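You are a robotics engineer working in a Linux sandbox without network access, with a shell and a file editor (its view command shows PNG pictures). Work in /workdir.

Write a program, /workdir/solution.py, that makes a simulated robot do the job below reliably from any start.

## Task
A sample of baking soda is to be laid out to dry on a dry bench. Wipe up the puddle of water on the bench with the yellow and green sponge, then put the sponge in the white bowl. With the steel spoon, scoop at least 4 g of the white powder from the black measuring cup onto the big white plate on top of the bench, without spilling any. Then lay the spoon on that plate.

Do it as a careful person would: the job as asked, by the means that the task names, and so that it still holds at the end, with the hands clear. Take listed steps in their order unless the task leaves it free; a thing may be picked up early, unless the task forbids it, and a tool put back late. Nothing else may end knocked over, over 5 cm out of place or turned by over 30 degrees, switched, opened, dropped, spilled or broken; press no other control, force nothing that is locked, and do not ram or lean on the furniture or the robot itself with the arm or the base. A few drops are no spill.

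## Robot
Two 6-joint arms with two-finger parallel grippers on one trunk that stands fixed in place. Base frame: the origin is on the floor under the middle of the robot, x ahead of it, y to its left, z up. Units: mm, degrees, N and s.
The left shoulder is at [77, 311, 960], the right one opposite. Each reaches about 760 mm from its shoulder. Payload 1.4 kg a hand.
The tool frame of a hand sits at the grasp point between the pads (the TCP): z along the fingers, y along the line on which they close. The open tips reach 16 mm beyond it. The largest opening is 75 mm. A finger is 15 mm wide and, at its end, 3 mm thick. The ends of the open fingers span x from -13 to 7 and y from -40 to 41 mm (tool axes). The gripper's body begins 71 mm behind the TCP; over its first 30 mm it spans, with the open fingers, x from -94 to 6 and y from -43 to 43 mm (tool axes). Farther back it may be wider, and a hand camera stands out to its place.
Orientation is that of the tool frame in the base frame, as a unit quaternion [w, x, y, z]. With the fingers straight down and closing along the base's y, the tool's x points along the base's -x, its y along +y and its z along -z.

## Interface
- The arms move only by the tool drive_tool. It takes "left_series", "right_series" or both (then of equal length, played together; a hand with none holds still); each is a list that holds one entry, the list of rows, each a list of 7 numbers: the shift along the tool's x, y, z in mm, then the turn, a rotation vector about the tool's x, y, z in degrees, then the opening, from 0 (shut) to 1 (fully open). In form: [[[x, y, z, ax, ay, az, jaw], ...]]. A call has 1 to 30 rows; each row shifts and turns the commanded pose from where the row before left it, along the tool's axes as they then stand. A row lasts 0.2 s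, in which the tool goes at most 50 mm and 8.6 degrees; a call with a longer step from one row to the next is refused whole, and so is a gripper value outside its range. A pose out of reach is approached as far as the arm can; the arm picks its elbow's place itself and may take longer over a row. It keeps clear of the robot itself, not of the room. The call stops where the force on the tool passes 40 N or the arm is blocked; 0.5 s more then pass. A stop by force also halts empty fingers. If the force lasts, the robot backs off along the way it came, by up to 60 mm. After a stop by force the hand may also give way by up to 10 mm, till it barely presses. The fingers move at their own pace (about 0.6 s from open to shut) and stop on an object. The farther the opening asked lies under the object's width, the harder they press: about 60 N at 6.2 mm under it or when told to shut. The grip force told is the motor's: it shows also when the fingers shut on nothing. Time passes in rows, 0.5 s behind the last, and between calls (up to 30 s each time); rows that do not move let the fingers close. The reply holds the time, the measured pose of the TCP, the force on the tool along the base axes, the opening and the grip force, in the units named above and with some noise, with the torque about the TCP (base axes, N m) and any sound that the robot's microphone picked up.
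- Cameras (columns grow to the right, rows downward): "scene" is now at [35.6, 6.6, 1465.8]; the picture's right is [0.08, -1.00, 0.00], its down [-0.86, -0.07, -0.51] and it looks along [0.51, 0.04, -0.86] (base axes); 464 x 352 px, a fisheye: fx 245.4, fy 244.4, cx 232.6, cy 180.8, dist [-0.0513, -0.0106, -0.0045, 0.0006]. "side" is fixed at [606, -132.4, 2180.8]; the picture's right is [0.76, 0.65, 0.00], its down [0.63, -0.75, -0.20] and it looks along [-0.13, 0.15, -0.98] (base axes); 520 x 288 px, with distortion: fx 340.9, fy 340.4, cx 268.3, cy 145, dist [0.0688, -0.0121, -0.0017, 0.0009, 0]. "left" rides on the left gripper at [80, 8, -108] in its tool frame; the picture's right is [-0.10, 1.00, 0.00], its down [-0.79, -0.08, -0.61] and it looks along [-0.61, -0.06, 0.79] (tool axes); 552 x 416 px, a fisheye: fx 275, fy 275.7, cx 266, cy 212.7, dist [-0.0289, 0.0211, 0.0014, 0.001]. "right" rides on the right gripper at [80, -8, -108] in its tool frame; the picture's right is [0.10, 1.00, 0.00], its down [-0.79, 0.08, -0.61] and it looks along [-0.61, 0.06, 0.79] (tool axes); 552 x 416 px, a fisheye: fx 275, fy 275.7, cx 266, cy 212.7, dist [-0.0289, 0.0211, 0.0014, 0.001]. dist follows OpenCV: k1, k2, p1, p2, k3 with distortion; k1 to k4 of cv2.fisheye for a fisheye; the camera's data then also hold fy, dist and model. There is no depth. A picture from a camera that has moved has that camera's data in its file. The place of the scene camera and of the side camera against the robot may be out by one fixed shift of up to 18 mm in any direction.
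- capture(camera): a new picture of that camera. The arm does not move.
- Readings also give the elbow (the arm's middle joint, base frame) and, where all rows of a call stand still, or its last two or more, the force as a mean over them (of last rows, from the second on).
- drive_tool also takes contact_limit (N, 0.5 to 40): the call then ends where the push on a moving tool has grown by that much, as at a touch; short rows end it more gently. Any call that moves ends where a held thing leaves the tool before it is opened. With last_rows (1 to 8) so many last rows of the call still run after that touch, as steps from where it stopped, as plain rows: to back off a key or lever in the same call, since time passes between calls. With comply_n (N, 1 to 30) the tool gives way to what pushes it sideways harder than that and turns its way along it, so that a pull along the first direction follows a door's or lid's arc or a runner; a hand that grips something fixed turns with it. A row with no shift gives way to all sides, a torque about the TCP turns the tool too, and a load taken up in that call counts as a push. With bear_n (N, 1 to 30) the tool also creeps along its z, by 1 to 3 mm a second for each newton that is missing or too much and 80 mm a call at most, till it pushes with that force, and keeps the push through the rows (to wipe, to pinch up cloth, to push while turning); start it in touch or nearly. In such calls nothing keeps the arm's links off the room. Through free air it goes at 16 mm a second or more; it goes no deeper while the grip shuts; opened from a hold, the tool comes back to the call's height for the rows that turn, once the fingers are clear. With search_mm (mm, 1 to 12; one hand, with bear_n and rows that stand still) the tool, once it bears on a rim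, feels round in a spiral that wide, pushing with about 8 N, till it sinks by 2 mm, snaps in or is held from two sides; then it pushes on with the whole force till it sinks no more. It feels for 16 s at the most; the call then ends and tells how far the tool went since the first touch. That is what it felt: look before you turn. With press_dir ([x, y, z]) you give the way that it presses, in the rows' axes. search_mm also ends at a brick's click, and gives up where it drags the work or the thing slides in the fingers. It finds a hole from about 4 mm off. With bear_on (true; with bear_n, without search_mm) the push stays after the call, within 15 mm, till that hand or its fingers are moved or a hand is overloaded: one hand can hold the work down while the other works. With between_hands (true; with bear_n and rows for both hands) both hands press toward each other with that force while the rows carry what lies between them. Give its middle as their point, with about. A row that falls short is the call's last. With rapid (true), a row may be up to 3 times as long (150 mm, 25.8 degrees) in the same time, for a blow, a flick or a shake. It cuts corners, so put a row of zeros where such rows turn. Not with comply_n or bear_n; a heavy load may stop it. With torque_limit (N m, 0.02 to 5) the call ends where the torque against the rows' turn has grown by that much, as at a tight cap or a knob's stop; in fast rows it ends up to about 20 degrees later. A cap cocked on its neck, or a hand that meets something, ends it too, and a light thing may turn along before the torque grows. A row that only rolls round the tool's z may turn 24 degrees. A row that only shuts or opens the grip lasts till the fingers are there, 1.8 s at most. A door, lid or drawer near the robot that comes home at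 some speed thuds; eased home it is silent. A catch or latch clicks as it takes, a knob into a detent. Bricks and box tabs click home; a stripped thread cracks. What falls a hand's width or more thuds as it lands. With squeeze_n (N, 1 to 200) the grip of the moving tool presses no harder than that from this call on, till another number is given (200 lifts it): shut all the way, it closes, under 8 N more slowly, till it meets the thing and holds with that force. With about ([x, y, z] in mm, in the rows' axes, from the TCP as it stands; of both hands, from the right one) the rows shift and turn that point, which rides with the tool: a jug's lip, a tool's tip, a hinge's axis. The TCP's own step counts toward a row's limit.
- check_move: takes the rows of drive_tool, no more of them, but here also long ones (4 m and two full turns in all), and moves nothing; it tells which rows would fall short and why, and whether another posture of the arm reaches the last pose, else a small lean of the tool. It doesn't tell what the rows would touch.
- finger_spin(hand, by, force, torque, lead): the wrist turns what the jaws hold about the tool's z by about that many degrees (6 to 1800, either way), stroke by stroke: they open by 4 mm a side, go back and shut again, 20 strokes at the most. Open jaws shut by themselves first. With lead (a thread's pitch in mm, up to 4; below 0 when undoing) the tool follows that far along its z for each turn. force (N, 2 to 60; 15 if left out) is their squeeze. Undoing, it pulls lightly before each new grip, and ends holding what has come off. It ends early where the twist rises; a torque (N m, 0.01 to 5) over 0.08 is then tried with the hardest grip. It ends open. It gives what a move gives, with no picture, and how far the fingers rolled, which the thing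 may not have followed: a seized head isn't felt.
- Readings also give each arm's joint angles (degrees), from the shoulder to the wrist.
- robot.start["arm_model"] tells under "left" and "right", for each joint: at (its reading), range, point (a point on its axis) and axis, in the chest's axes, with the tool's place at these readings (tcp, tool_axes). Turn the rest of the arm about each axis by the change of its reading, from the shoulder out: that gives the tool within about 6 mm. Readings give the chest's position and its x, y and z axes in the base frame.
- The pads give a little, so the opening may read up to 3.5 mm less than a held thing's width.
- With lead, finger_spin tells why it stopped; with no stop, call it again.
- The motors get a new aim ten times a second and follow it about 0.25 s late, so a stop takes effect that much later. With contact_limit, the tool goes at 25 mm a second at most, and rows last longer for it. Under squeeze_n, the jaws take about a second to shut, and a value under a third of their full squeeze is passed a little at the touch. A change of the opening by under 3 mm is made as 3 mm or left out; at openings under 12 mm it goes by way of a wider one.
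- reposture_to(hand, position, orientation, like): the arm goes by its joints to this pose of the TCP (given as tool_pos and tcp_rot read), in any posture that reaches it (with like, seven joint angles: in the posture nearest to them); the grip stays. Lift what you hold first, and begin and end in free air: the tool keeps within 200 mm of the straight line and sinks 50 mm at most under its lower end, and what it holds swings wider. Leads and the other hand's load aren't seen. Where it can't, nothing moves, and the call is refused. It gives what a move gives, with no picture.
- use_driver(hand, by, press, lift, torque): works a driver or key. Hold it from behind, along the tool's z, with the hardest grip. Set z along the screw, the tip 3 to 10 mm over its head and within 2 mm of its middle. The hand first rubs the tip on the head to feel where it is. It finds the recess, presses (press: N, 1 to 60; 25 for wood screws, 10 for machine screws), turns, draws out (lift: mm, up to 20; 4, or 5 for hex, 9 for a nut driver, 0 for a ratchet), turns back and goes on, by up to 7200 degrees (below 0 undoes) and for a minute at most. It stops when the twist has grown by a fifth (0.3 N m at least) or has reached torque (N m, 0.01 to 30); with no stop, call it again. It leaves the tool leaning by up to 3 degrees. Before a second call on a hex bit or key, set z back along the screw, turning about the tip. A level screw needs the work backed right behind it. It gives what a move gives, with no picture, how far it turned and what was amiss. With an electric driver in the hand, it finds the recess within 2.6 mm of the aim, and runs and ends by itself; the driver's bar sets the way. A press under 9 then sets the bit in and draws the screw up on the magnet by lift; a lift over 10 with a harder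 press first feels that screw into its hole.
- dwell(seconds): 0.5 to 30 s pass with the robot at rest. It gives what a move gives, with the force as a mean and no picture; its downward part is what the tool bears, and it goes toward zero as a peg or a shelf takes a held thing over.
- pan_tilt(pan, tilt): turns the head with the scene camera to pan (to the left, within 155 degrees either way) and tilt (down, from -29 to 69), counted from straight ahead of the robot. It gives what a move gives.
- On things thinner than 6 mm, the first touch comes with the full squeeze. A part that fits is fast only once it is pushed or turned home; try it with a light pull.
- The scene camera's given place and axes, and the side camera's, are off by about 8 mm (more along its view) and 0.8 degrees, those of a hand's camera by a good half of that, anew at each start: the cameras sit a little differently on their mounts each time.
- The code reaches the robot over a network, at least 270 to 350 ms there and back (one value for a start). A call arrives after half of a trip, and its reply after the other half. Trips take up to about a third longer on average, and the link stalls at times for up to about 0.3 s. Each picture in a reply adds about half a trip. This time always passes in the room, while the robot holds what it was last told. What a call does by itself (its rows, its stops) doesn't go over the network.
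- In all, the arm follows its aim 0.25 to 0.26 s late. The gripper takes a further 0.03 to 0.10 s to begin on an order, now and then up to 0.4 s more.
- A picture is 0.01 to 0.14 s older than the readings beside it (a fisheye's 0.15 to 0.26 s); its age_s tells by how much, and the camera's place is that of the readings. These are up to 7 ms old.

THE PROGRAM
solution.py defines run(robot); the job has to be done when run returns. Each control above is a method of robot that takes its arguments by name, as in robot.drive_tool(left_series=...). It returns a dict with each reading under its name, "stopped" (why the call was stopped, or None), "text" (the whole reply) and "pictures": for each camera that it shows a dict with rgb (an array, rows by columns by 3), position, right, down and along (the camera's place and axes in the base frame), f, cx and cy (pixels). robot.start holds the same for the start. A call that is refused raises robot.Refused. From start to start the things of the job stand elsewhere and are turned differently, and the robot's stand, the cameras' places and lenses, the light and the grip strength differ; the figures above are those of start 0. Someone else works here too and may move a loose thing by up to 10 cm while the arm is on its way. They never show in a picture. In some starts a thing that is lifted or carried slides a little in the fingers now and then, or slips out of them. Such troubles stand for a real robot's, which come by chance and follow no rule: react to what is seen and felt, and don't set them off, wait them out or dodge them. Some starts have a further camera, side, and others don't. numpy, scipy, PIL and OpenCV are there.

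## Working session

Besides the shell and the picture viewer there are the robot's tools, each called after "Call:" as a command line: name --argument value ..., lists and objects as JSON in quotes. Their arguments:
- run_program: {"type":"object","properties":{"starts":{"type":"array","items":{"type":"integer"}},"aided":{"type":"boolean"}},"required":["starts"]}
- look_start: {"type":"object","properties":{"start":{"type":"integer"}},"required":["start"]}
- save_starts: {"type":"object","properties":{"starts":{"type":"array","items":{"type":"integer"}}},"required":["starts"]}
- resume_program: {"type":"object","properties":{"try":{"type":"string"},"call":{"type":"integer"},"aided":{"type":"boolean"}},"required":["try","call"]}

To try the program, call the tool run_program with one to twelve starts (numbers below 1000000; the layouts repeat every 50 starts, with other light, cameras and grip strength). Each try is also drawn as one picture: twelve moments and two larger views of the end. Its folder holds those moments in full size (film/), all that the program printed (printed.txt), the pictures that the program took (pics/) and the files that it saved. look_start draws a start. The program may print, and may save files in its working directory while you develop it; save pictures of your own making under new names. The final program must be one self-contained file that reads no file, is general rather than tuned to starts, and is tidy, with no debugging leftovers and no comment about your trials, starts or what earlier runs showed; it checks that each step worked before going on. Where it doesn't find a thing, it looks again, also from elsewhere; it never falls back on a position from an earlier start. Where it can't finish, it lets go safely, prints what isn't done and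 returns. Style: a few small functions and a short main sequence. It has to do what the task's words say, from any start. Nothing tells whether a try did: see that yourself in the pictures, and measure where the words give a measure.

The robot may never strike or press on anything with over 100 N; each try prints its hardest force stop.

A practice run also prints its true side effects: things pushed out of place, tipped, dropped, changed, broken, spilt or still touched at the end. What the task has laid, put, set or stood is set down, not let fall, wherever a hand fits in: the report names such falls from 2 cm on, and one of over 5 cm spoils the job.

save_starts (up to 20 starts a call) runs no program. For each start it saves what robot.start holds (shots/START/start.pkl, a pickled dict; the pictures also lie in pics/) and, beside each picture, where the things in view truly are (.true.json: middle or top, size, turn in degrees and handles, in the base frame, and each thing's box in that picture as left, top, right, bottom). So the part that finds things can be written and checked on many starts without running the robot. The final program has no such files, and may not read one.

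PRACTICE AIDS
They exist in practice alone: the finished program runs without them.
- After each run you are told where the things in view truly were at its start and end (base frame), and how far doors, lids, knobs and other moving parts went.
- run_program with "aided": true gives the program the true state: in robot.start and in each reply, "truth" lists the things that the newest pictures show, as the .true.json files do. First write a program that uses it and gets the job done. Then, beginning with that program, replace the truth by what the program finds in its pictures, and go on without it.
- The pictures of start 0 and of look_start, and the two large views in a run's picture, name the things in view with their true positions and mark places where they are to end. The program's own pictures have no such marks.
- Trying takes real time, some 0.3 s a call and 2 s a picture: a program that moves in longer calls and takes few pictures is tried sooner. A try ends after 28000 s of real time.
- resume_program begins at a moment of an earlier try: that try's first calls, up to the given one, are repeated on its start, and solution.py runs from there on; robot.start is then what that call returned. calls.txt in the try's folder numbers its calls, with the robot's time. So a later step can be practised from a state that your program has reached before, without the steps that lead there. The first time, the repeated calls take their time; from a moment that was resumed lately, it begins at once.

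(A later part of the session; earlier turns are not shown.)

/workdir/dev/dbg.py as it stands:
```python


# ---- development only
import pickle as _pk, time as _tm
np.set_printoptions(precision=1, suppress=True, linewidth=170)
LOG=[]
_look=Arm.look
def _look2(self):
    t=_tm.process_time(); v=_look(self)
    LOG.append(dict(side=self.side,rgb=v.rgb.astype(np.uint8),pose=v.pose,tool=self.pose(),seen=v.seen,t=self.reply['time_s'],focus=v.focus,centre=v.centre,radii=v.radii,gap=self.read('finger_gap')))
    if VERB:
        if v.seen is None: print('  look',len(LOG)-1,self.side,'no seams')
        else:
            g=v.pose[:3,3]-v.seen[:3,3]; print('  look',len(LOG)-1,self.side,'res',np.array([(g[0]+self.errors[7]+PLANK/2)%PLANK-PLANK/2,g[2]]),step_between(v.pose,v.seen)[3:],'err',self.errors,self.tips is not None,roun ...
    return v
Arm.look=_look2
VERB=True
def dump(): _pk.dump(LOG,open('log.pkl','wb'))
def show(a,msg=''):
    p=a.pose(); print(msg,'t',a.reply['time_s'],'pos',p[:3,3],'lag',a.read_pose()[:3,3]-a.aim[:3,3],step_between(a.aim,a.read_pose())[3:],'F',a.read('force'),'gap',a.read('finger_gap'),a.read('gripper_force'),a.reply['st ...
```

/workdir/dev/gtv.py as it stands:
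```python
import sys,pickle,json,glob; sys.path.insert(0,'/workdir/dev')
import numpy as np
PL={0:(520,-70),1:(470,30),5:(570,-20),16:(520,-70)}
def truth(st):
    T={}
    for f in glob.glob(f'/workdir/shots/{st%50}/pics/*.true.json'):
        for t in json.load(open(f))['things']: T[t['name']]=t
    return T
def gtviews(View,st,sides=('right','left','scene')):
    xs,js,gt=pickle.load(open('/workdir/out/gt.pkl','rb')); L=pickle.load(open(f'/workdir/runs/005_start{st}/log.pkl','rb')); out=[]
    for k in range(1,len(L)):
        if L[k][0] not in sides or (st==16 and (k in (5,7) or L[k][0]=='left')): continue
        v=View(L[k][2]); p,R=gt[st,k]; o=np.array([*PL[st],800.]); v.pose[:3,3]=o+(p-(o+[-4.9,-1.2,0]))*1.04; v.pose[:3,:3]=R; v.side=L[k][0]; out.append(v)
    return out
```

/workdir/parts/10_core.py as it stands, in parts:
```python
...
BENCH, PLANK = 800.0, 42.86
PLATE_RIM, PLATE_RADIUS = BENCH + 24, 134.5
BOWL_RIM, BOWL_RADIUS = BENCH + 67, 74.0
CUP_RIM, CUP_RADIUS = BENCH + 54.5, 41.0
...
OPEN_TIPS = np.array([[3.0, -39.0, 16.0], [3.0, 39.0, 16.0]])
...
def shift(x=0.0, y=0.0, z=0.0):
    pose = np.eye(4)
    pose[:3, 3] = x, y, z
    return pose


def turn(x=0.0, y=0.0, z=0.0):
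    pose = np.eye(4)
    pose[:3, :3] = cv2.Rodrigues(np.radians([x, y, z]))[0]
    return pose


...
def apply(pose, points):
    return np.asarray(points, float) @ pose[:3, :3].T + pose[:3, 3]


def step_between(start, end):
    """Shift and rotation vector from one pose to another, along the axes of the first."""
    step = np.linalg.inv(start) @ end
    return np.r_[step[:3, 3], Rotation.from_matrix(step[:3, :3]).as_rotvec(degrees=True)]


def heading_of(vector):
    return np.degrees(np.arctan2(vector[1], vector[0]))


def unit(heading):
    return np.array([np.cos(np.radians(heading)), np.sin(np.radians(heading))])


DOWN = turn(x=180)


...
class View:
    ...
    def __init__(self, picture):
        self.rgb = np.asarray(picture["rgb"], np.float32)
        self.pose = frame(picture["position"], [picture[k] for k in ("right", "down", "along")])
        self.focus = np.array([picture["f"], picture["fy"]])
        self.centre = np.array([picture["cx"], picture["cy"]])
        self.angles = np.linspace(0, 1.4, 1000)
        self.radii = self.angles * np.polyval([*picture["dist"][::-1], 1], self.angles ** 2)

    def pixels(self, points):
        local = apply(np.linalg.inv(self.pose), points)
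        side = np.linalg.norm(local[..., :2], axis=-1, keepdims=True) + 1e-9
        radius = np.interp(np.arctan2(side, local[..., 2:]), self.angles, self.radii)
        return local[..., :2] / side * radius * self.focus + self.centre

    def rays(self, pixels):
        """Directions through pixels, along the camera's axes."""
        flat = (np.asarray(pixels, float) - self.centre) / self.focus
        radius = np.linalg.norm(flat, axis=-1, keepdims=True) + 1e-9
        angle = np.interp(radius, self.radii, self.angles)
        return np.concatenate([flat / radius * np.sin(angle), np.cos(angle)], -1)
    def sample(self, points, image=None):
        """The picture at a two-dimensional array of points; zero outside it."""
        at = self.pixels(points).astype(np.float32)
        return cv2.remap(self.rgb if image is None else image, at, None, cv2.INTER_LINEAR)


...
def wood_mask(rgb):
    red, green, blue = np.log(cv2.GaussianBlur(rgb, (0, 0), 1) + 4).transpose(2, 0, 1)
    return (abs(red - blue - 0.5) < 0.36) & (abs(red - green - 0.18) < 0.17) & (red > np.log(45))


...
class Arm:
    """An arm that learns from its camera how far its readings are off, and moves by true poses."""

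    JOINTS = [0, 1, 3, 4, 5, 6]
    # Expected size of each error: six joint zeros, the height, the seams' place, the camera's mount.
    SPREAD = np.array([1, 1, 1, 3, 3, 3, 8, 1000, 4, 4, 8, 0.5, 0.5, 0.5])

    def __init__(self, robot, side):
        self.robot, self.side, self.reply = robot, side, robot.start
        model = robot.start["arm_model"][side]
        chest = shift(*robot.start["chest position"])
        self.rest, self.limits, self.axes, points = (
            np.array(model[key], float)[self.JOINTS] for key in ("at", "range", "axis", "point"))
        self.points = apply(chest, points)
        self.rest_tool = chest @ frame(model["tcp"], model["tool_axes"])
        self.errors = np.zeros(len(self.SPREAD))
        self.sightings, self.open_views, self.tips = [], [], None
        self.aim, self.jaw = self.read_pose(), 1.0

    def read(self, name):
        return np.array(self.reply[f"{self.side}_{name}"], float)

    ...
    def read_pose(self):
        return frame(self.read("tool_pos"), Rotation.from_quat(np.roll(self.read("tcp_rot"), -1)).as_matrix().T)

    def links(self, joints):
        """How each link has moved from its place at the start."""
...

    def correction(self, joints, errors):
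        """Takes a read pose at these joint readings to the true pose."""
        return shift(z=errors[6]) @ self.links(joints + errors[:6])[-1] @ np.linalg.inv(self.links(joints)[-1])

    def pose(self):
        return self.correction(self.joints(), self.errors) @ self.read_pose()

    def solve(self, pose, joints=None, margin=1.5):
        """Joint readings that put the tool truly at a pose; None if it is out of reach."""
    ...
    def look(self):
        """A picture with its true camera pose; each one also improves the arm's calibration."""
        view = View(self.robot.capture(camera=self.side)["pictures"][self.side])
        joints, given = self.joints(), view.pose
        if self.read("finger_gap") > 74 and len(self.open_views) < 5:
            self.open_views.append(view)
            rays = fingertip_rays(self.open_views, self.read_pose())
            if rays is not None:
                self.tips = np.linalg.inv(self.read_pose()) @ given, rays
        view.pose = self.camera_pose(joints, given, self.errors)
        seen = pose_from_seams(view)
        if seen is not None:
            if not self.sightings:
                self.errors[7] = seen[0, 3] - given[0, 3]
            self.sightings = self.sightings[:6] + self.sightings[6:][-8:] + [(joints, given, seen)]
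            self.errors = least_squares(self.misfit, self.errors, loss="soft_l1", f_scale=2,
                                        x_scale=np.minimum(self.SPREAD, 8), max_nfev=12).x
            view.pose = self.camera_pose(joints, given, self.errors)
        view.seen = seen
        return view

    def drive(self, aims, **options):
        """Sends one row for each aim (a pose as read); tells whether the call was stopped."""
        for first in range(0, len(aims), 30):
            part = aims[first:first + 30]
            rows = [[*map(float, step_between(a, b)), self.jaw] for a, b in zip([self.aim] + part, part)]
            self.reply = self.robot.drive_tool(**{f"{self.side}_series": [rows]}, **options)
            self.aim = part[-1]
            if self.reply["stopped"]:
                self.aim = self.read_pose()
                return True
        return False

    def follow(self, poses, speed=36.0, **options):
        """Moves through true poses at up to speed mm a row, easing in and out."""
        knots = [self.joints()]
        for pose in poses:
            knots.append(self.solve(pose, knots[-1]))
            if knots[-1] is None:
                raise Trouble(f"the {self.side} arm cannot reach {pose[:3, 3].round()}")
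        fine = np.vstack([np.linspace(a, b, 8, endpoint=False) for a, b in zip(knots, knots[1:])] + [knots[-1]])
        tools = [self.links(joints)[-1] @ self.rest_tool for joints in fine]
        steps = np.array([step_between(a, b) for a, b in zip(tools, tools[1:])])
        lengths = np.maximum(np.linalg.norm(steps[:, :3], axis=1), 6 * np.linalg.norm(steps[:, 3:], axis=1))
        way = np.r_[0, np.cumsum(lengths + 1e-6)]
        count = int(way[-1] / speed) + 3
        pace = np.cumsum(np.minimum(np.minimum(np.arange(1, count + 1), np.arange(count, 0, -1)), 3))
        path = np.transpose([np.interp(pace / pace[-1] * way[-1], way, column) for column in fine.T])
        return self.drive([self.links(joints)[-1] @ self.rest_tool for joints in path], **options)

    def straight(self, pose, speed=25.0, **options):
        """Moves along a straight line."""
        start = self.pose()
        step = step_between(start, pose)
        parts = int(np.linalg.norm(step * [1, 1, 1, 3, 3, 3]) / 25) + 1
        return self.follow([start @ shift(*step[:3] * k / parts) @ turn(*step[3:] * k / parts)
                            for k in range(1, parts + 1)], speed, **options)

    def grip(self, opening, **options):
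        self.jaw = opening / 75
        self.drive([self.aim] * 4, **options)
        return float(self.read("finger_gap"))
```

View /workdir/out/a.png

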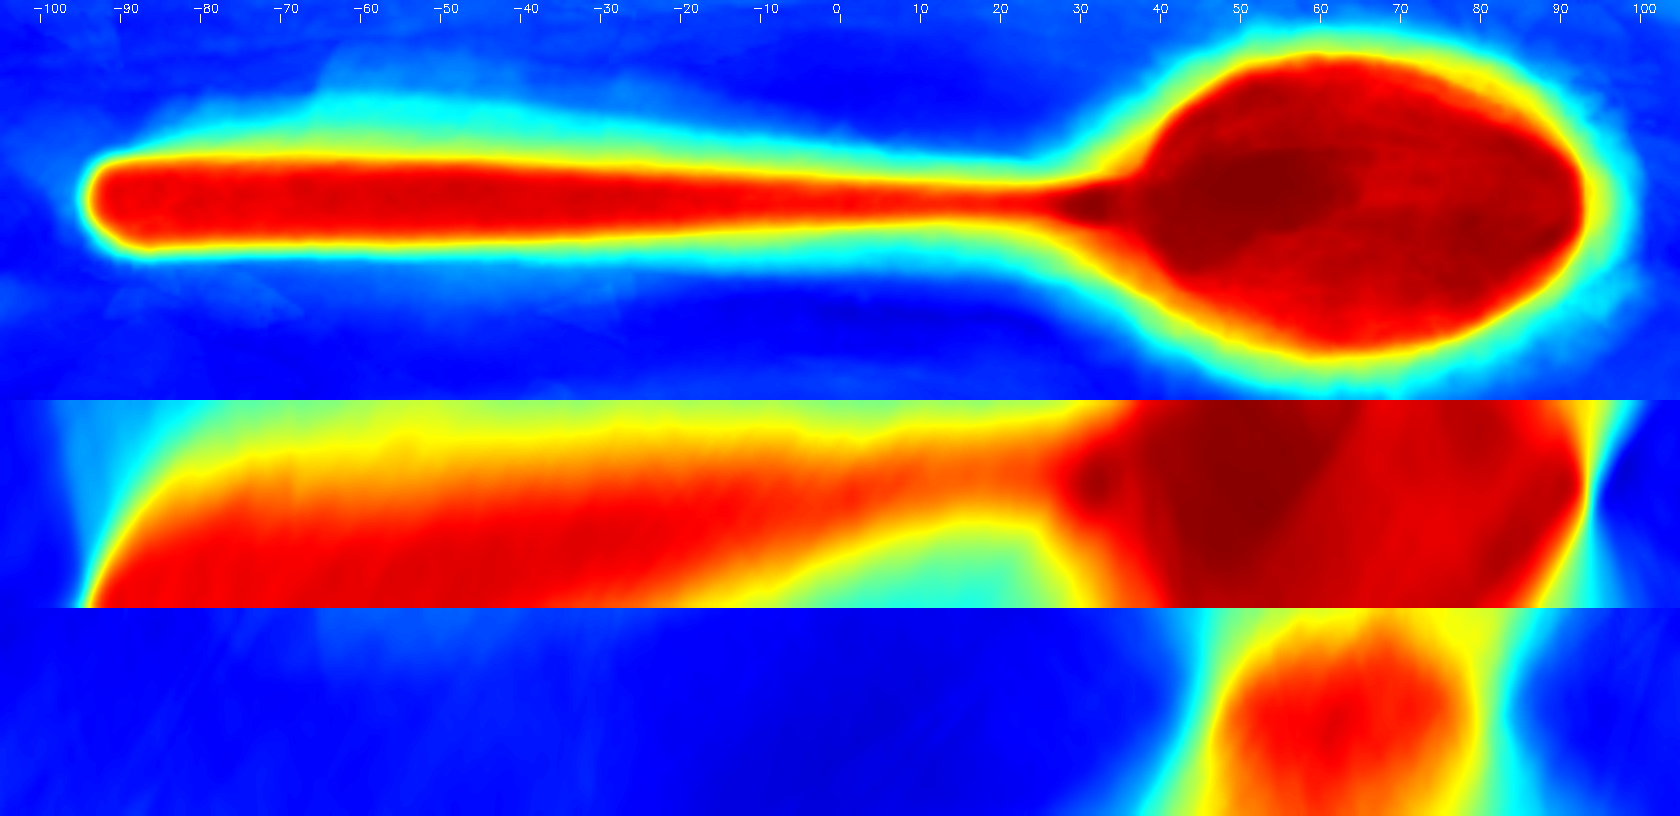

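```bash
cd /workdir; cat > parts/20_find.py <<'E'


# ---------------------------------------------------------------- finding things

def ring(radius, height):
    return np.array([[*radius * unit(angle), height] for angle in range(0, 360, 5)])


def mirrored(half):
    """A closed outline with evenly spaced points, from its left half."""
    whole = np.vstack([half[::-1], np.array(half) * [1, -1, 1], half[-1:]])
    way = np.r_[0, np.cumsum(np.linalg.norm(np.diff(whole, axis=0), axis=1))]
    return np.transpose([np.interp(np.arange(0, way[-1] - 1, 3.0), way, column) for column in whole.T])


# Each thing: its outline over its foot, the tone that sets it off, and the headings to try.
THINGS = {
    "plate": (ring(PLATE_RADIUS, PLATE_RIM - BENCH), "white", [0]),
    "bowl": (ring(BOWL_RADIUS, BOWL_RIM - BENCH), "white", [0]),
    "cup": (ring(CUP_RADIUS, CUP_RIM - BENCH), "black", [0]),
    "sponge": (mirrored([[-45, 0, 31], [-45, 25, 31], [-40, 30, 31], [40, 30, 31], [45, 25, 31], [45, 0, 31]]),
               "green", range(0, 180, 10)),
    "spoon": (mirrored([[-157.5, 0, 1.5], [-156, 3.7, 1.5], [-152, 5.8, 1.5], [-123, 5.8, 3], [-99, 5, 7],
                        [-75, 3.6, 11], [-51, 2.5, 15], [-40, 2.6, 16], [-32, 3.5, 14], [-27, 7.5, 13],
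                        [-21, 13, 12], [-15, 16.7, 11], [-9, 18.7, 11], [-3, 19.5, 11], [3, 19.3, 11],
                        [9, 18.2, 12], [15, 16.2, 12], [21, 13.2, 13], [27, 8.4, 13], [30.5, 3.6, 14],
                        [31.3, 0, 14]]), "pale", range(0, 360, 4)),
}


def ramp(values, low, high):
    return np.clip((values - low) / (high - low), 0, 1).astype(np.float32)


def tones(view):
    """How much each pixel is of each tone, judged against the wood so that the light does not matter."""
    logs = np.log(cv2.GaussianBlur(view.rgb, (0, 0), 0.6) + 6)
    wood = wood_mask(view.rgb)
    red, green, blue = (logs - np.median(logs[wood] if wood.any() else logs[0], 0)).transpose(2, 0, 1)
    pale = ramp(blue - red, 0.08, 0.34)
    return {"pale": pale, "warmth": red - blue, "light": green,
            "white": pale * ramp(green, -0.6, -0.3),
            "black": ramp(-green, 0.45, 0.9) * ramp(blue - red, 0.0, 0.25),
            "green": ramp(green - red, 0.15, 0.55) * ramp(green - blue, -0.2, 0.0),
            "yellow": ramp(green - blue, 0.25, 0.55) * ramp(red - green, -0.3, -0.15)}


def grid(centre, half, height, pitch):
    """Points of a level square, to be sampled as a picture whose columns run along x."""
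    steps = np.arange(-half, half + pitch / 2, pitch)
    return np.stack(np.broadcast_arrays(centre[0] + steps, centre[1] + steps[:, None], float(height)), -1)


def search(view, thing, near, reach):
    """The pose on the bench at which a thing's outline best sets its tone off, and how well (0 to 1)."""
    outline, tone, headings = THINGS[thing]
    radius = np.linalg.norm(outline[:, :2], axis=1).max() + 12
    pitch = 2.0 if reach < 200 else 3.0
    size = int(radius / pitch)
    points = grid(near, reach + size * pitch, BENCH + outline[:, 2].mean(), pitch)
    seen = view.sample(points, view.clear)
    plan = view.sample(points, view.tones[tone]) * seen
    best = (0.0, None)
    for heading in headings:
        shape = np.zeros((2 * size + 1,) * 2, np.uint8)
        corners = (apply(turn(z=heading), outline)[:, :2] / pitch + size) * 16
        cv2.fillPoly(shape, [corners.round().astype(np.int32)], 1, shift=4)
        inside = (shape > 0) & (ndimage.distance_transform_edt(shape) * pitch < (7 if tone == "black" else 20))
        outside = (shape == 0) & (ndimage.distance_transform_edt(1 - shape) * pitch < 10)
        score = 0.0
        for band, sign in ((inside, 1), (outside, -1)):
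            total, shown = (cv2.matchTemplate(image, band.astype(np.float32), cv2.TM_CCORR) for image in (plan, seen))
            score = score + sign * total / np.maximum(shown, 0.6 * band.sum() if sign > 0 else 1)
        row, col = np.unravel_index(score.argmax(), score.shape)
        if score[row, col] > best[0]:
            best = (score[row, col], shift(*points[row + size, col + size, :2], BENCH) @ turn(z=heading))
    return best


def fit_outline(view, thing, placed, spread, widths=(7, 4, 2.5)):
    """Varies placed(values), within about spread, till the thing's outline lies on edges of its tone.

    Gives the pose and the share of the outline in view that then lies on an edge."""
    outline, tone, _ = THINGS[thing]
    values, share = np.zeros(len(spread)), 0.0
    for width in widths:
        at = view.pixels(apply(placed(values), outline))
        along = np.roll(at, -1, 0) - np.roll(at, 1, 0)
        outward = along[:, ::-1] * [1, -1] / (np.linalg.norm(along, axis=1, keepdims=True) + 1e-9)
        outward *= np.sign(((at - at.mean(0)) * outward).sum())
        steps = np.arange(-width - 1.5, width + 1.6, 0.25)
        probes = (at[:, None] + outward[:, None] * steps[:, None]).astype(np.float32)
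        seen = cv2.remap(view.clear, probes, None, cv2.INTER_LINEAR).min(1) > 0.9
        profile = ndimage.gaussian_filter1d(cv2.remap(view.tones[tone], probes, None, cv2.INTER_LINEAR), 2, axis=1)
        fall = profile[:, :-12] - profile[:, 12:]
        found = seen & (fall.max(1) > 0.3)
        if found.sum() < 12:
            return placed(values), 0.0
        peak = ramp(fall / np.maximum(fall.max(1, keepdims=True), 0.01), 0.8, 1)[found]
        edges = at[found] + outward[found] * (peak @ steps[6:-6] / peak.sum(1))[:, None]

        def misses(values):
            gaps = (view.pixels(apply(placed(values), outline[found])) - edges) * outward[found]
            return np.r_[gaps.sum(1), values / spread]

        fit = least_squares(misses, values, loss="cauchy", f_scale=width / 4, max_nfev=20)
        values, share = fit.x, (abs(fit.fun[:found.sum()]) < 1.5).sum() / seen.sum()
    return placed(values), share


def find(view, thing, near, reach):
    """A thing's pose on the bench within reach of a point; None if it does not show."""
    score, rough = search(view, thing, near, reach)
    if score < 0.3:
        return None
    return fit_outline(view, thing, lambda v: rough @ shift(v[0], v[1]) @ turn(z=v[2]), [20, 20, 20])[0]
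E
python3 - <<'E'
import re
p='/workdir/parts/10_core.py'; s=open(p).read()
s=s.replace('''        self.radii = self.angles * np.polyval([*picture["dist"][::-1], 1], self.angles ** 2)
''','''        self.radii = self.angles * np.polyval([*picture["dist"][::-1], 1], self.angles ** 2)
        self.tones = tones(self)
        self.clear = (ndimage.maximum_filter(self.rgb.max(2), 3) > 9).astype(np.float32)
        self.clear = cv2.erode(self.clear, np.ones((5, 5)), borderValue=0)

    def hide_fingers(self, tool, gap):
        """Leaves out of account what the hand itself covers."""
        tips = self.pixels(apply(tool, OPEN_TIPS * [1, (gap + 3) / 78, 1]))
        for tip, side in zip(tips[np.argsort(tips[:, 0])], (-1, 1)):
            cover = tip + np.array([[-7, -5], [7, -5], [125, 125], [-16, 125]]) * [side, 1]
            cv2.fillPoly(self.clear, [cover.astype(np.int32)], 0)
        self.clear[int(tips[:, 1].min()) + 115:] = 0
''')
s=s.replace('''        view.seen = seen
''','''        view.seen = seen
        view.hide_fingers(self.pose(), self.read("finger_gap"))
''')
open(p,'w').write(s)
E
cat > dev/tfind.py <<'E'
import time
exec(open('parts/10_core.py').read()); exec(open('parts/20_find.py').read()); exec(open('dev/gtv.py').read())
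np.set_printoptions(precision=1,suppress=True,linewidth=170)
def tpos(T,n):
    if n=='plate': return np.array(T['dinner plate']['centre'][:2]),0
    if n=='bowl': return np.array(T['used cereal bowl']['centre'][:2]),0
    if n=='cup': t=T['measuring cup']; return np.array(t['centre'][:2])-29.5*unit(t['yaw']),0
    if n=='spoon': t=T['spoon']; return np.array(t['centre'][:2])+63*unit(t['yaw']),t['yaw']
    t=T['sponge']; c=np.array(t['corners']); return np.array(t['centre'][:2]),heading_of(c[1]-c[0])
if __name__=='__main__':
  for st in (0,1,5,16):
    T=truth(st); E={}
    for v in gtviews(View,st):
        if v.side!='scene':
            L=v.clear; L[315:]=0
            for poly in ([[205,160],[180,160],[60,310],[215,310]],[[325,165],[355,165],[480,320],[315,320]]): cv2.fillPoly(L,[np.array(poly)],0)
        for n in THINGS:
            p,h=tpos(T,n); o=apply(shift(*p,800)@turn(z=h),THINGS[n][0])
            vis=v.sample(o[None],v.clear).mean(); d=np.linalg.norm(o.mean(0)-v.pose[:3,3])
            if v.side!='scene' and (vis<0.7 or d>(450 if n in('plate','bowl') else 340)): continue
            t=time.time(); near,reach=((500,0),420) if v.side=='scene' else (p+[20,-15],130)
            sc,ro=search(v,n,near,reach); f,sh=fit_outline(v,n,lambda x: ro@shift(x[0],x[1])@turn(z=x[2]),[20,20,20])
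            dh=(heading_of(f[:3,0])-h+90)%(180 if n=='sponge' else 360)-90 if n in('sponge','spoon') else 0
            E.setdefault((v.side=='scene',n),[]).append([*(f[:2,3]-p),dh,sc*10,sh*10,time.time()-t])
    for k,e in sorted(E.items()):
        e=np.array(e); print(st,k,len(e),np.median(e,0),*(('maxdev',abs(e-np.median(e,0)).max(0)[:3],'min',e.min(0)[3:5]) if len(e)>1 else ()))
E
python3 dev/tfind.py
```

```text
0 (False, 'bowl') 3 [-0.3 -1.2  0.   4.1  6.7  0. ] maxdev [1.9 0.8 0. ] min [3.9 6. ]
0 (False, 'cup') 6 [0.2 0.1 0.  5.5 7.7 0. ] maxdev [1.7 1.2 0. ] min [5.  6.6]
0 (False, 'plate') 14 [ 0.  -0.1  0.   7.9 10.   0. ] maxdev [0.7 0.7 0. ] min [7.  8.8]
0 (False, 'sponge') 5 [-3.6  0.4  0.   7.   6.6  0. ] maxdev [4.4 3.5 0.2] min [6.2 4.9]
0 (False, 'spoon') 9 [ 0.7 -0.3  0.5  5.7  8.4  0.8] maxdev [  0.7   1.4 182.9] min [4.9 4.5]
0 (True, 'bowl') 1 [-1.9 -0.6  0.   5.2  8.8  0. ]
0 (True, 'cup') 1 [-3.5  1.6  0.   3.5  5.   0. ]
0 (True, 'plate') 1 [-0.1 -0.5  0.   7.1 10.   0.1]
0 (True, 'sponge') 1 [-2.3 -1.1  0.1  7.4 10.   0.1]
0 (True, 'spoon') 1 [ 3.8 -1.7  1.8  4.5  7.5  0.5]
1 (False, 'bowl') 4 [ 1.7 -0.6  0.   5.5  6.1  0. ] maxdev [1.4 2.  0. ] min [3.6 4.8]
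1 (False, 'cup') 7 [-1.9 -0.6  0.   5.8  7.8  0. ] maxdev [1.  1.4 0. ] min [4.7 6.7]
1 (False, 'plate') 14 [-0.  -0.2  0.   8.1  9.9  0. ] maxdev [0.9 1.1 0. ] min [7.2 8.4]
1 (False, 'sponge') 5 [-3.1  0.7 89.2  8.1  5.1  0. ] maxdev [2.8 3.5 0.4] min [7.6 5. ]
1 (False, 'spoon') 9 [ 0.8  1.  -0.1  5.9  8.   0.8] maxdev [148.5  95.8 185.8] min [5.4 0. ]
1 (True, 'bowl') 1 [-2.  -1.3  0.   5.1  8.3  0. ]
1 (True, 'cup') 1 [-5.2  1.   0.   3.7  5.8  0. ]
1 (True, 'plate') 1 [-0.2 -0.3  0.   7.5 10.   0. ]
1 (True, 'sponge') 1 [-1.3 -0.9 89.2  7.5 10.   0.1]
1 (True, 'spoon') 1 [ 2.7 -1.  -1.2  4.9  8.3  0.5]
5 (False, 'bowl') 2 [ 0.7 -1.4  0.   5.3  7.   0. ] maxdev [0.2 0.2 0. ] min [5.1 6.9]
5 (False, 'cup') 8 [ 0.6 -0.1  0.   5.   7.7  0. ] maxdev [1.6 1.  0. ] min [4.4 5.9]
5 (False, 'plate') 17 [ 0.3 -0.   0.   8.3 10.   0. ] maxdev [0.6 1.1 0. ] min [ 5. 10.]
5 (False, 'sponge') 3 [-3.4 -0.8 -0.1  8.1  6.1  0. ] maxdev [2.3 2.5 0.1] min [5.4 5. ]
5 (False, 'spoon') 10 [ 0.9 -0.3  0.8  5.8  8.4  0.8] maxdev [109.5  70.8 180.2] min [4.9 1.7]
5 (True, 'bowl') 1 [-2.1 -1.4  0.   5.2  8.8  0. ]
5 (True, 'cup') 1 [-3.4  1.7  0.   3.1  5.3  0. ]
5 (True, 'plate') 1 [ 0.2 -0.1  0.   7.7 10.   0. ]
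5 (True, 'sponge') 1 [-1.9 -0.8 -0.1  6.8 10.   0.1]
5 (True, 'spoon') 1 [ 3.7 -1.   1.8  4.1  6.4  0.5]
16 (False, 'bowl') 1 [-0.8 -0.6  0.   3.7  7.1  0. ]
16 (False, 'cup') 7 [-0.6  2.4  0.   5.7  8.6  0. ] maxdev [1.7 1.  0. ] min [4.8 6. ]
16 (False, 'plate') 13 [-0.   0.1  0.   8.3 10.   0. ] maxdev [0.6 0.8 0. ] min [7.6 9.5]
16 (False, 'spoon') 6 [-0.1 -0.  -0.1  6.1  8.5  0.9] maxdev [  0.4   1.  181.4] min [5.2 5.7]
16 (True, 'bowl') 1 [-2.2 -0.6  0.   4.9  8.5  0. ]
16 (True, 'cup') 1 [-6.5  5.7  0.   3.8  6.8  0. ]
16 (True, 'plate') 1 [ 0.1 -0.5  0.   7.4 10.   0. ]
16 (True, 'sponge') 1 [ -1.7  -0.6 -88.1   7.1  10.    0.1]
16 (True, 'spoon') 1 [ 1.  -2.5  0.7  4.5  7.1  0.5]
```

```bash
cd /workdir; python3 - <<'E'
p='/workdir/parts/20_find.py'; s=open(p).read()
s=s.replace('''    best = (0.0, None)
''','''    if thing == "spoon":
        plan = cv2.morphologyEx(plan, cv2.MORPH_TOPHAT, np.ones((int(46 / pitch) | 1,) * 2))
    best = (0.0, None)
''')
open(p,'w').write(s)
E
python3 dev/tfind.py | grep spoon; cat > dev/cupv.py <<'E'
__name__='x'; exec(open('dev/tfind.py').read())
ims=[]
for st in (0,1,5,16):
    T=truth(st); p,_=tpos(T,'cup'); C=[]
    for v in gtviews(View,st,('right',)):
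        o=apply(shift(*p,800),THINGS['cup'][0]); d=v.pose[:3,3]-[*p,840]; u=v.pixels(o).mean(0)
        if 60<u[1]<170 and 60<u[0]<490 and np.linalg.norm(d)<360: C.append((d[2]/np.linalg.norm(d),v,u))
    C.sort(key=lambda c:c[0])
    for _,v,u in (C[0],C[-1]):
        p2=find(v,'cup',p,30)[:2,3]; x,y=(u-55).astype(int); im=cv2.resize(v.rgb[y:y+110,x:x+110],None,fx=4,fy=4,interpolation=cv2.INTER_CUBIC); im=(255*(im.clip(0,255)/255)**.6).astype(np.uint8)
        for r,z,col in ((41,54.5,(255,0,0)),(36,0,(0,255,0)),(36.5,25,(0,0,255))):
            for q in v.pixels(apply(shift(*p2,800),ring(r,z)))[::2]: cv2.circle(im,tuple(((q-[x,y]+.5)*4).astype(int)),1,col,-1)
        ims.append(im)
cv2.imwrite('out/a.png',np.vstack([np.hstack(ims[0::2]),np.hstack(ims[1::2])])[:,:,::-1])
E
python3 dev/cupv.py
```

```text
0 (False, 'spoon') 9 [ 0.7 -0.3  0.5  5.7  8.4  0.8] maxdev [  0.7   1.4 182.9] min [4.6 4.5]
0 (True, 'spoon') 1 [ 3.8 -1.7  1.8  4.5  7.5  0.5]
1 (False, 'spoon') 9 [ 0.8  1.  -0.1  5.8  8.   0.8] maxdev [148.5  95.8 185.8] min [5.4 0. ]
1 (True, 'spoon') 1 [ 2.7 -1.  -1.2  4.9  8.3  0.4]
5 (False, 'spoon') 10 [ 0.9 -0.7  0.8  5.9  8.4  0.8] maxdev [109.5  70.4 205.9] min [4.9 1.1]
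5 (True, 'spoon') 1 [447.9 281.2 182.2   4.4   6.9   0.5]
16 (False, 'spoon') 6 [-0.1 -0.  -0.1  6.2  8.5  0.8] maxdev [  0.4   1.  181.4] min [4.9 5.7]
16 (True, 'spoon') 1 [ 1.  -2.5  0.7  4.5  7.1  0.4]
```

View /workdir/out/a.png

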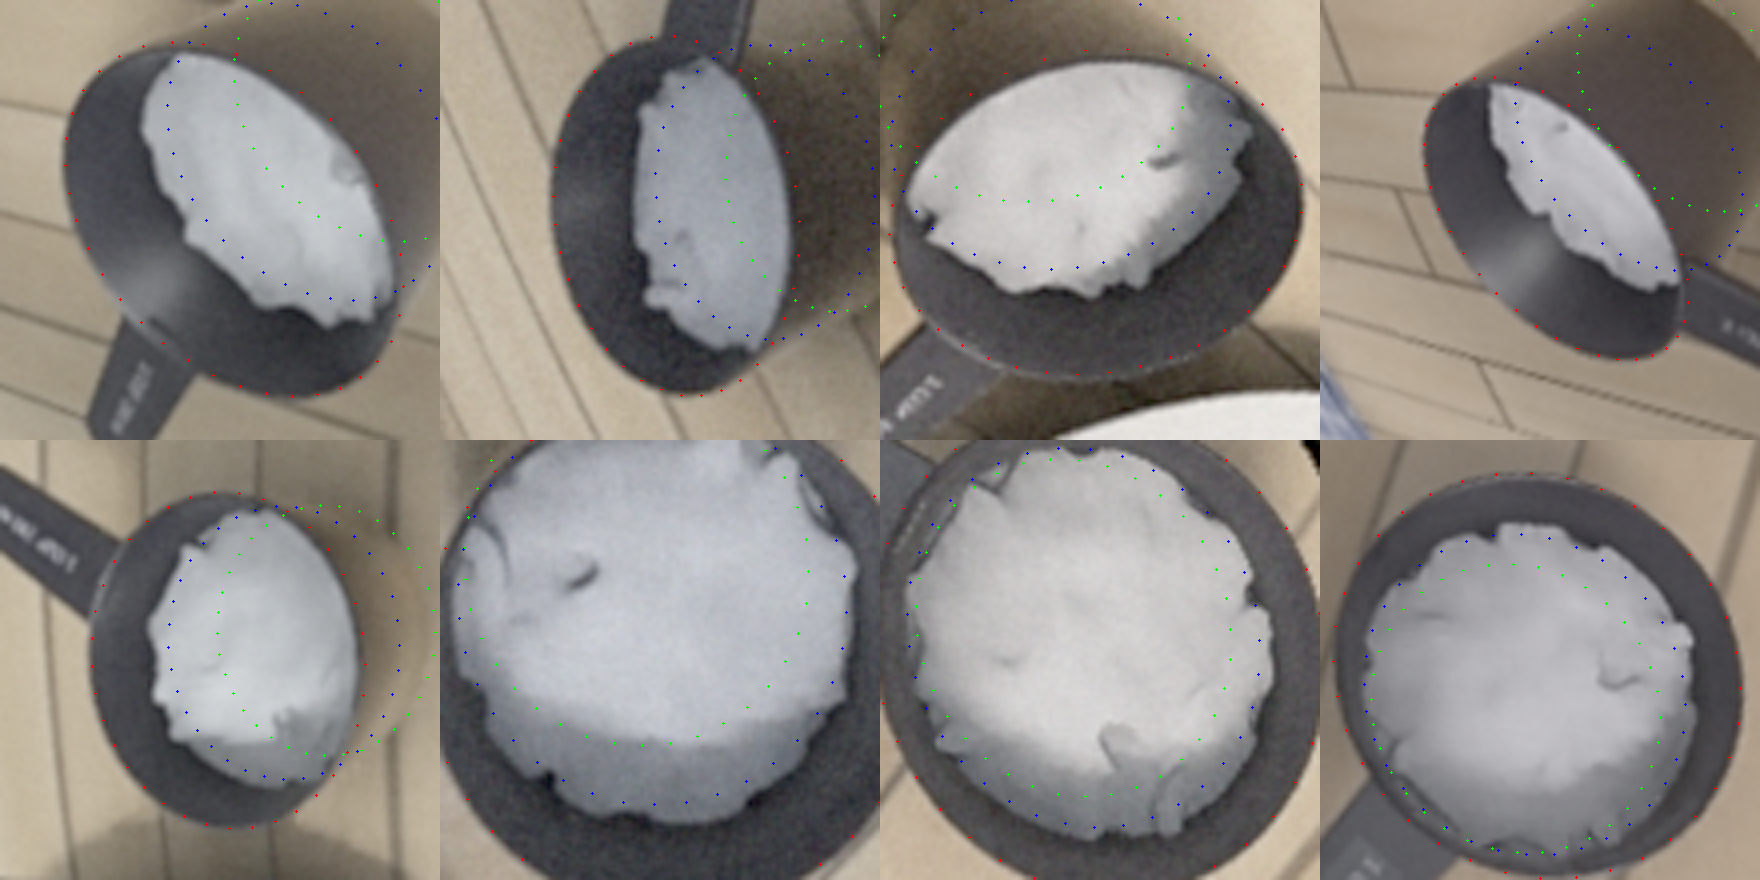

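```bash
cd /workdir; python3 - <<'E'
p='/workdir/parts/20_find.py'; s=open(p).read()
old=s[s.index("        score = 0.0\n        for band"):s.index("        row, col = np.unravel")]
new='''        ahead = (np.indices(shape.shape).T - size) @ unit(heading)[::-1] * pitch
        halves = (ahead.T > -30, ahead.T <= -30) if thing == "spoon" else (True,)
        score = np.min([mean_under(inside & half, 0.6) - mean_under(outside & half, 0.01) for half in halves], 0)
'''
new='''        ahead = apply(turn(z=-heading), grid((0, 0), size * pitch, 0, pitch))[..., 0] > -30
        halves = (ahead, ~ahead) if thing == "spoon" else (True,)
        score = np.min([mean_under(inside & half, 0.6) - mean_under(outside & half, 0.01) for half in halves], 0)
'''
s=s.replace(old,new)
s=s.replace('''    best = (0.0, None)
''','''
    def mean_under(band, least):
        total, shown = (cv2.matchTemplate(image, band.astype(np.float32), cv2.TM_CCORR) for image in (plan, seen))
        return total / np.maximum(shown, least * band.sum())

    best = (0.0, None)
''')
open(p,'w').write(s)
E
python3 dev/tfind.py | grep spoon
cat > dev/clear.py <<'E'
__name__='x'; exec(open('dev/tfind.py').read())
O=THINGS['spoon'][0]; bowl=O[O[:,0]>-30]
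pts=[O-[0,0,1.2]]+[np.c_[bowl[:,0]*k,bowl[:,1]*k,(bowl[:,2]-1)*(k**2.2)] for k in (.3,.5,.7,.85)]
fing=np.array([[x,y,1.5] for x in (-70,-80,-90) for y in (-8,8)])
pts=np.vstack(pts+[fing]); TIP=np.array([31.3,0,14])
def clear(x,z,pitch):
    P=apply(shift(x,0,z)@turn(y=pitch)@shift(*-TIP),pts); r=np.hypot(P[:,0],P[:,1]); h=P[:,2]
    d=np.where(h<54.5,35+4*h/54.5-r,np.hypot(np.maximum(abs(r-40)-1,0),h-54.5)); 
    far=np.where(P[:,0]>0,d,99).min(); near=np.where(P[:,0]<=0,d,99).min()
    return near,far,h.min()-3,P[-6:,2].min()
import sys
if len(sys.argv)<2:
  for z in (6,10,15,20,25,30,35,40,45,50,55):
    o=f'z {z}: '
    for x in (-15,0,15,25,30):
        ok=[p for p in range(-10,90) if clear(x,z,p)[0]>3 and clear(x,z,p)[2]>2]; o+=f' x{x}: {ok[:1]}..{ok[-1:]} far {clear(x,z,ok[0])[1]:.0f}|' if ok else f' x{x}: - |'
    print(o)
E
python3 dev/clear.py
```

```text
0 (False, 'spoon') 9 [ 0.8 -0.2  0.4  4.5  9.1  1.4] maxdev [0.8 1.5 0.6] min [3.7 6.7]
0 (True, 'spoon') 1 [ 3.8 -1.7  1.8  3.   7.5  0.8]
1 (False, 'spoon') 9 [0.6 0.8 0.  5.  8.5 1.4] maxdev [1.  2.6 0.7] min [4.2 6.3]
1 (True, 'spoon') 1 [ 2.7 -1.  -1.2  3.7  8.3  0.8]
5 (False, 'spoon') 10 [ 0.9 -0.2  0.7  4.3  8.9  1.4] maxdev [1.  1.2 0.7] min [3.7 7.8]
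5 (True, 'spoon') 1 [454.2 177.1  -8.1   3.    6.7   0.8]
16 (False, 'spoon') 6 [ 0.1 -0.  -0.4  5.1  8.9  1.4] maxdev [0.6 0.9 0.5] min [4.4 8.1]
16 (True, 'spoon') 1 [ 1.  -2.5  0.7  3.1  7.1  0.7]
z 6:  x-15: [80]..[89] far 99| x0: [57]..[89] far 99| x15: [44]..[89] far 20| x25: [40]..[89] far 11| x30: [38]..[89] far 6|
z 10:  x-15: [80]..[89] far 99| x0: [57]..[89] far 99| x15: [42]..[89] far 20| x25: [37]..[89] far 11| x30: [36]..[89] far 6|
z 15:  x-15: [79]..[89] far 99| x0: [56]..[89] far 99| x15: [40]..[89] far 21| x25: [34]..[89] far 12| x30: [32]..[89] far 7|
z 20:  x-15: [79]..[89] far 99| x0: [55]..[89] far 99| x15: [37]..[89] far 21| x25: [31]..[89] far 12| x30: [29]..[89] far 7|
z 25:  x-15: [77]..[89] far 99| x0: [54]..[89] far 99| x15: [34]..[89] far 21| x25: [27]..[89] far 12| x30: [26]..[89] far 7|
z 30:  x-15: [75]..[89] far 99| x0: [51]..[89] far 99| x15: [31]..[89] far 23| x25: [24]..[89] far 13| x30: [22]..[89] far 8|
z 35:  x-15: [72]..[89] far 99| x0: [49]..[89] far 99| x15: [29]..[89] far 23| x25: [20]..[89] far 13| x30: [19]..[89] far 8|
z 40:  x-15: [67]..[89] far 99| x0: [44]..[89] far 99| x15: [25]..[89] far 23| x25: [17]..[89] far 13| x30: [16]..[89] far 8|
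z 45:  x-15: [60]..[89] far 99| x0: [38]..[89] far 99| x15: [21]..[89] far 24| x25: [13]..[89] far 13| x30: [13]..[89] far 8|
z 50:  x-15: [48]..[89] far 99| x0: [32]..[89] far 99| x15: [17]..[89] far 24| x25: [10]..[89] far 14| x30: [10]..[89] far 9|
z 55:  x-15: [37]..[89] far 99| x0: [25]..[89] far 99| x15: [12]..[89] far 24| x25: [7]..[89] far 14| x30: [7]..[89] far 9|
```

```bash
cd /workdir; python3 - <<'E'
p='/workdir/parts/10_core.py'; s=open(p).read()
old=s[s.index("        path = np.transpose([np.interp"):s.index("    def straight(")]
new='''        path = np.transpose([np.interp(np.r_[0, pace] / pace[-1] * way[-1], way, column) for column in fine.T])
        aims = []
        for before, joints in zip(path, path[1:]):
            self.lead = np.clip(self.lead + 3 * (joints - before), -self.FRICTION, self.FRICTION)
            aims.append(self.tool_at(joints + self.lead))
        stopped = self.drive(aims, **options)
        miss = path[-1] - self.joints()
        if not stopped and not options and abs(miss).max() < 2:
            self.aim = self.tool_at(path[-1] + self.lead - 0.4 * miss)
        return stopped

'''
s=s.replace(old,new)
s=s.replace("tools = [self.links(joints)[-1] @ self.rest_tool for joints in fine]","tools = [self.tool_at(joints) for joints in fine]")
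s=s.replace('''    def correction(self''','''    def tool_at(self, joints):
        return self.links(joints)[-1] @ self.rest_tool

    def correction(self''')
s=s.replace('''    # Expected size''','''    FRICTION = np.array([0.25, 0.58, 0.42, 0.22, 0.35, 0.33])  # how far each joint trails its aim
    # Expected size''')
s=s.replace("self.aim, self.jaw = self.read_pose(), 1.0","self.aim, self.jaw, self.lead = self.read_pose(), 1.0, np.zeros(6)")
s=s.replace('''                self.aim = self.read_pose()
                return True''','''                self.aim = self.read_pose()
                self.lead = np.zeros(6)
                return True''')
s=s.replace("def follow(self, poses, speed=36.0","def follow(self, poses, speed=34.0")
s=s.replace('''DOWN = turn(x=180)
''','''def hand(x, y, z, heading, tilt=0.0):
    """A tool pose: fingers down, the camera's side toward heading, and the fingers tilted that way."""
    return shift(x, y, z) @ turn(z=heading) @ turn(x=180) @ turn(y=tilt)
''')
open(p,'w').write(s)
E
cat >> dev/dbg.py <<'E'
def tru(robot,name):
    for t in (robot.start.get('truth') or []):
        if name in t['name']: return t
def go(a,p,msg='',**k):
    a.follow([p],**k); print(msg,'miss',a.pose()[:3,3]-p[:3,3],step_between(p,a.pose())[3:],a.reply['stopped'] or '')
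def ph(p): return np.r_[p[:3,3],heading_of(p[:3,0])] if p is not None else None
E
cat > dev/e3.py <<'E'
GRASP=hand(-92,0,18,0,30)
TIP=shift(31.3,0,14)
SCOOP=[(3,75,60),(3,30,60),(8,16,55),(18,10,45),(27,13,37),(29,22,29),(29,33,21),(29,44,14),(28,56,7),(26,74,0)]
def run(robot):
    global VERB
    L,R=Arm(robot,'left'),Arm(robot,'right')
    VERB=False
    R.look(); L.follow([hand(250,440,1000,180)])
    t=tru(robot,'spoon'); sp=shift(*t['centre'][:2],800)@turn(z=t['yaw'])@shift(63)
    t=tru(robot,'measuring'); cup=np.array(t['centre'][:2])-29.5*unit(t['yaw']); pl=np.array(tru(robot,'plate')['centre'][:2])
    go(R,hand(*(cup-[70,0]),940,180,-10)); v=R.look(); cup=find(v,'cup',cup,60)[:2,3]; print('cup',cup)
    go(R,hand(*(cup-[40,90]),930,90,20)); v=R.look(); cup=find(v,'cup',cup,60)[:2,3]; print('cup',cup)
    go(R,shift(z=100)@sp@GRASP); v=R.look(); sp=find(v,'spoon',sp[:2,3],40); print('spoon',ph(sp))
    R.grip(36)
    go(R,shift(z=40)@sp@GRASP); VERB=True; v=R.look(); sp=find(v,'spoon',sp[:2,3],40); print('spoon',ph(sp))
    R.straight(shift(z=14)@sp@GRASP); show(R)
    R.straight(shift(z=-12)@sp@GRASP,speed=3,contact_limit=6); show(R,'touch'); R.look()
    R.straight(shift(z=1.5)@R.pose()); show(R,'back')
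    R.grip(0); show(R,'grip'); R.look()
    held=np.linalg.inv(R.pose())@sp; print('held',step_between(np.eye(4),np.linalg.inv(held)))
    R.straight(shift(z=80)@R.pose()); R.look()
    def tool(c,h,x,z,pitch): return shift(*c,800)@turn(z=h)@shift(x,0,z)@turn(y=pitch)@np.linalg.inv(TIP)@np.linalg.inv(held)
    for h in (90,100,110,80,120,70):
        if all(R.solve(tool(cup,h,*s)) is not None for s in SCOOP): break
    print('heading',h)
    go(R,tool(cup,h,0,110,0)); VERB=False; v=R.look(); c=find(v,'cup',cup,40); print('cup',ph(c))
    lp=np.array([370,20]); go(L,hand(*lp,930,heading_of(lp-cup)+30,-22),'L'); L.look()
    for s in SCOOP:
        p=tool(cup,h,*s); R.follow([p],speed=8); print(s,'tip miss',(R.pose()@held@TIP)[:3,3]-(p@held@TIP)[:3,3],R.read('force'),R.reply['stopped']); R.look(); L.look()
    L.follow([hand(250,440,1000,180)])
    R.follow([tool(pl,h,0,74,0),tool(pl,h,0,45,0)],speed=10); R.look()
    R.follow([tool(pl,h,0,45,0)@held@turn(x=a)@np.linalg.inv(held) for a in (-20,-40,-60,-80)],speed=20); R.look()
    R.follow([tool(pl,h,0,90,0)]); R.look()
    print([t for t in R.reply['truth'] if t['name'] not in ('used mug',)][:9])
    dump()
E
cat parts/10_core.py parts/20_find.py dev/dbg.py dev/e3.py > solution.py
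```

```text
(no output)
```

Call:
run_program --starts '[1]' --aided true

```text
start 1: the program crashed; ended at 100 s after 57 calls; force stops 0; side effects: spilled 17 ml or g; spilled 17 ml, and the words allow no drop; soda spoon is still touched; measuring cup is still touched; sponge was laid on the spill, not wiped over it; something was spilt; picture: runs/008_start1/film.png
truly, at the start (base frame, mm): sponge middle [437.0, 258.0, 816.0]; used cereal bowl middle [620.0, 230.0, 834.0], turned -90.0 degrees; spoon middle [297.0, -143.0, 809.0], turned 94.0 degrees; measuring cup middle [429.0, -215.0, 828.0], turned -141.0 degrees; dinner plate middle [470.0, 30.0, 812.0], turned -90.0 degrees; left bench drawer middle [440.0, 232.0, 674.0], slid to 0.0 (shut 0.0, open 420.0); toothbrush middle [735.0, 150.0, 808.0], turned -85.0 degrees
truly, at the end (base frame, mm): sponge middle [437.0, 258.0, 816.0]; used cereal bowl middle [620.0, 230.0, 834.0], turned -90.0 degrees; spoon middle [496.0, -65.0, 842.0], turned 103.0 degrees; measuring cup middle [428.0, -215.0, 828.0], turned -141.0 degrees; dinner plate middle [470.0, 30.0, 812.0], turned -90.0 degrees; kitchen scale tare button middle [714.0, -355.0, 819.0], slid to -0.0 (shut 0.0, open 2.0); funnel middle [850.0, -90.0, 862.0], turned 0.0 degrees; toothbrush middle [735.0, 150.0, 808.0], turned -85.0 degrees; kitchen scale middle [800.0, -300.0, 809.0], turned -90.0 degrees; right bench drawer middle [440.0, -413.0, 674.0], slid to 0.0 (shut 0.0, open 420.0); left bench drawer middle [440.0, 232.0, 674.0], slid to 0.0 (shut 0.0, open 420.0); spray bottle middle [880.0, 60.0, 935.0], turned -90.0 degrees
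truly, parts that move: left bench drawer slides from 0 (shut) to 420 (open) mm: 0 at the start, 0 to 0 on the way, 0 at the end; right bench drawer slides from 0 (shut) to 420 (open) mm: 0 at the start, 0 to 0 on the way, 0 at the end; kitchen scale tare button slides from 0 (shut) to 2 (open) mm: -0 at the start, -0 to -0 on the way, -0 at the end
4.4]
 t 22.2 pos [ 287.2 -171.2  830.8] lag [2.8 0.4 2.2] [-0.4 -0.3  0. ] F [-2.6  1.2  3.1] gap 36.1 0.0 None
touch t 24.8 pos [ 285.8 -170.8  817. ] lag [0. 0. 0.] [-0.  0.  0.] F [ 1.  -0.3  0.8] gap 36.1 0.0 stopped in row 9 (right hand): the force on the tool changed by as much as was asked; the commanded pose now lies on the row's line, as far along as the tool got
  look 5 right res [ 0.2 -0.6] [ 0.   0.1 -0. ] err [ -0.8  -0.   -0.3   3.3  -2.5  -0.4  -2.9 -19.9   0.8   4.2   5.1  -0.3   0.1  -0.5] True 0.2
back t 26.9 pos [ 283.9 -170.1  818.2] lag [-3.6 -0.3 -3.3] [0.8 0.2 0.1] F [-0.3 -0.9 -2.4] gap 36.1 0.0 None
grip t 28.7 pos [ 285.8 -170.1  818.7] lag [-1.7 -0.3 -2.7] [ 0.2  0.2 -0. ] F [ 1.   0.  -0.3] gap 9.0 49.9 None
  look 6 right res [-0.  -0.3] [-0.   0.1  0.1] err [ -0.8  -0.   -0.3   3.3  -2.5  -0.4  -2.9 -19.9   0.8   4.2   4.9  -0.3   0.1  -0.5] True 0.1
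held [ -91.2    1.8   18.7 -173.5    0.2  -47.2]
  look 7 right res [-0.7  0.5] [0.  0.1 0.1] err [ -0.8  -0.1  -0.2   3.3  -2.5  -0.4  -3.3 -19.4   0.8   4.3   4.8  -0.3   0.1  -0.5] True 0.2
heading 100
 miss [ 1.6 -0.4  1.1] [-0.1 -0.7 -0.4] 
cup [ 437.6 -199.   800.    -7.7]
L miss [-0.3 -1.7 -0.2] [ 0.8  0.2 -0.5] 
(3, 75, 60) tip miss [-4.   1.3 -1.7] [4.8 1.2 0.2] None
(3, 30, 60) tip miss [0.6 0.9 2.1] [6.  1.1 2. ] None
(8, 16, 55) tip miss [2.1 0.1 1.3] [5.4 3.1 1.7] None
(18, 10, 45) tip miss [ 1.1 -2.2  1.2] [-1.5  0.4  2. ] None
(27, 13, 37) tip miss [ 1.  -2.4 -0.1] [-0.9 -0.6  1.6] None
(29, 22, 29) tip miss [ 0.2 -2.6 -1.5] [-9.1  1.4 -1.9] None
(29, 33, 21) tip miss [-1.  -1.2 -2.1] [-5.1  1.9 -1.7] None
(29, 44, 14) tip miss [ 0.3  0.  -1. ] [-3.2  0.9  0.1] None
(28, 56, 7) tip miss [-1.   0.2 -1.5] [-5.3  2.2 -0.5] None
(26, 74, 0) tip miss [-1.2  0.2 -1.2] [-4.   3.1 -0.8] None
Traceback (most recent call last):
  File "solution.py", line 528, in run
    R.follow([tool(pl,h,0,45,0)@held@turn(x=a)@np.linalg.inv(held) for a in (-20,-40,-60,-80)],speed=20); R.look()
    ~~~~~~~~^^^^^^^^^^^^^^^^^^^^^^^^^^^^^^^^^^^^^^^^^^^^^^^^^^^^^^^^^^^^^^^^^^^^^^^^^^^^^^^^^^^^^^^^^^^^
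  File "solution.py", line 318, in follow
    raise Trouble(f"the {self.side} arm cannot reach {pose[:3, 3].round()}")
<run_path>.Trouble: the right arm cannot reach [473. -94. 832.]
```

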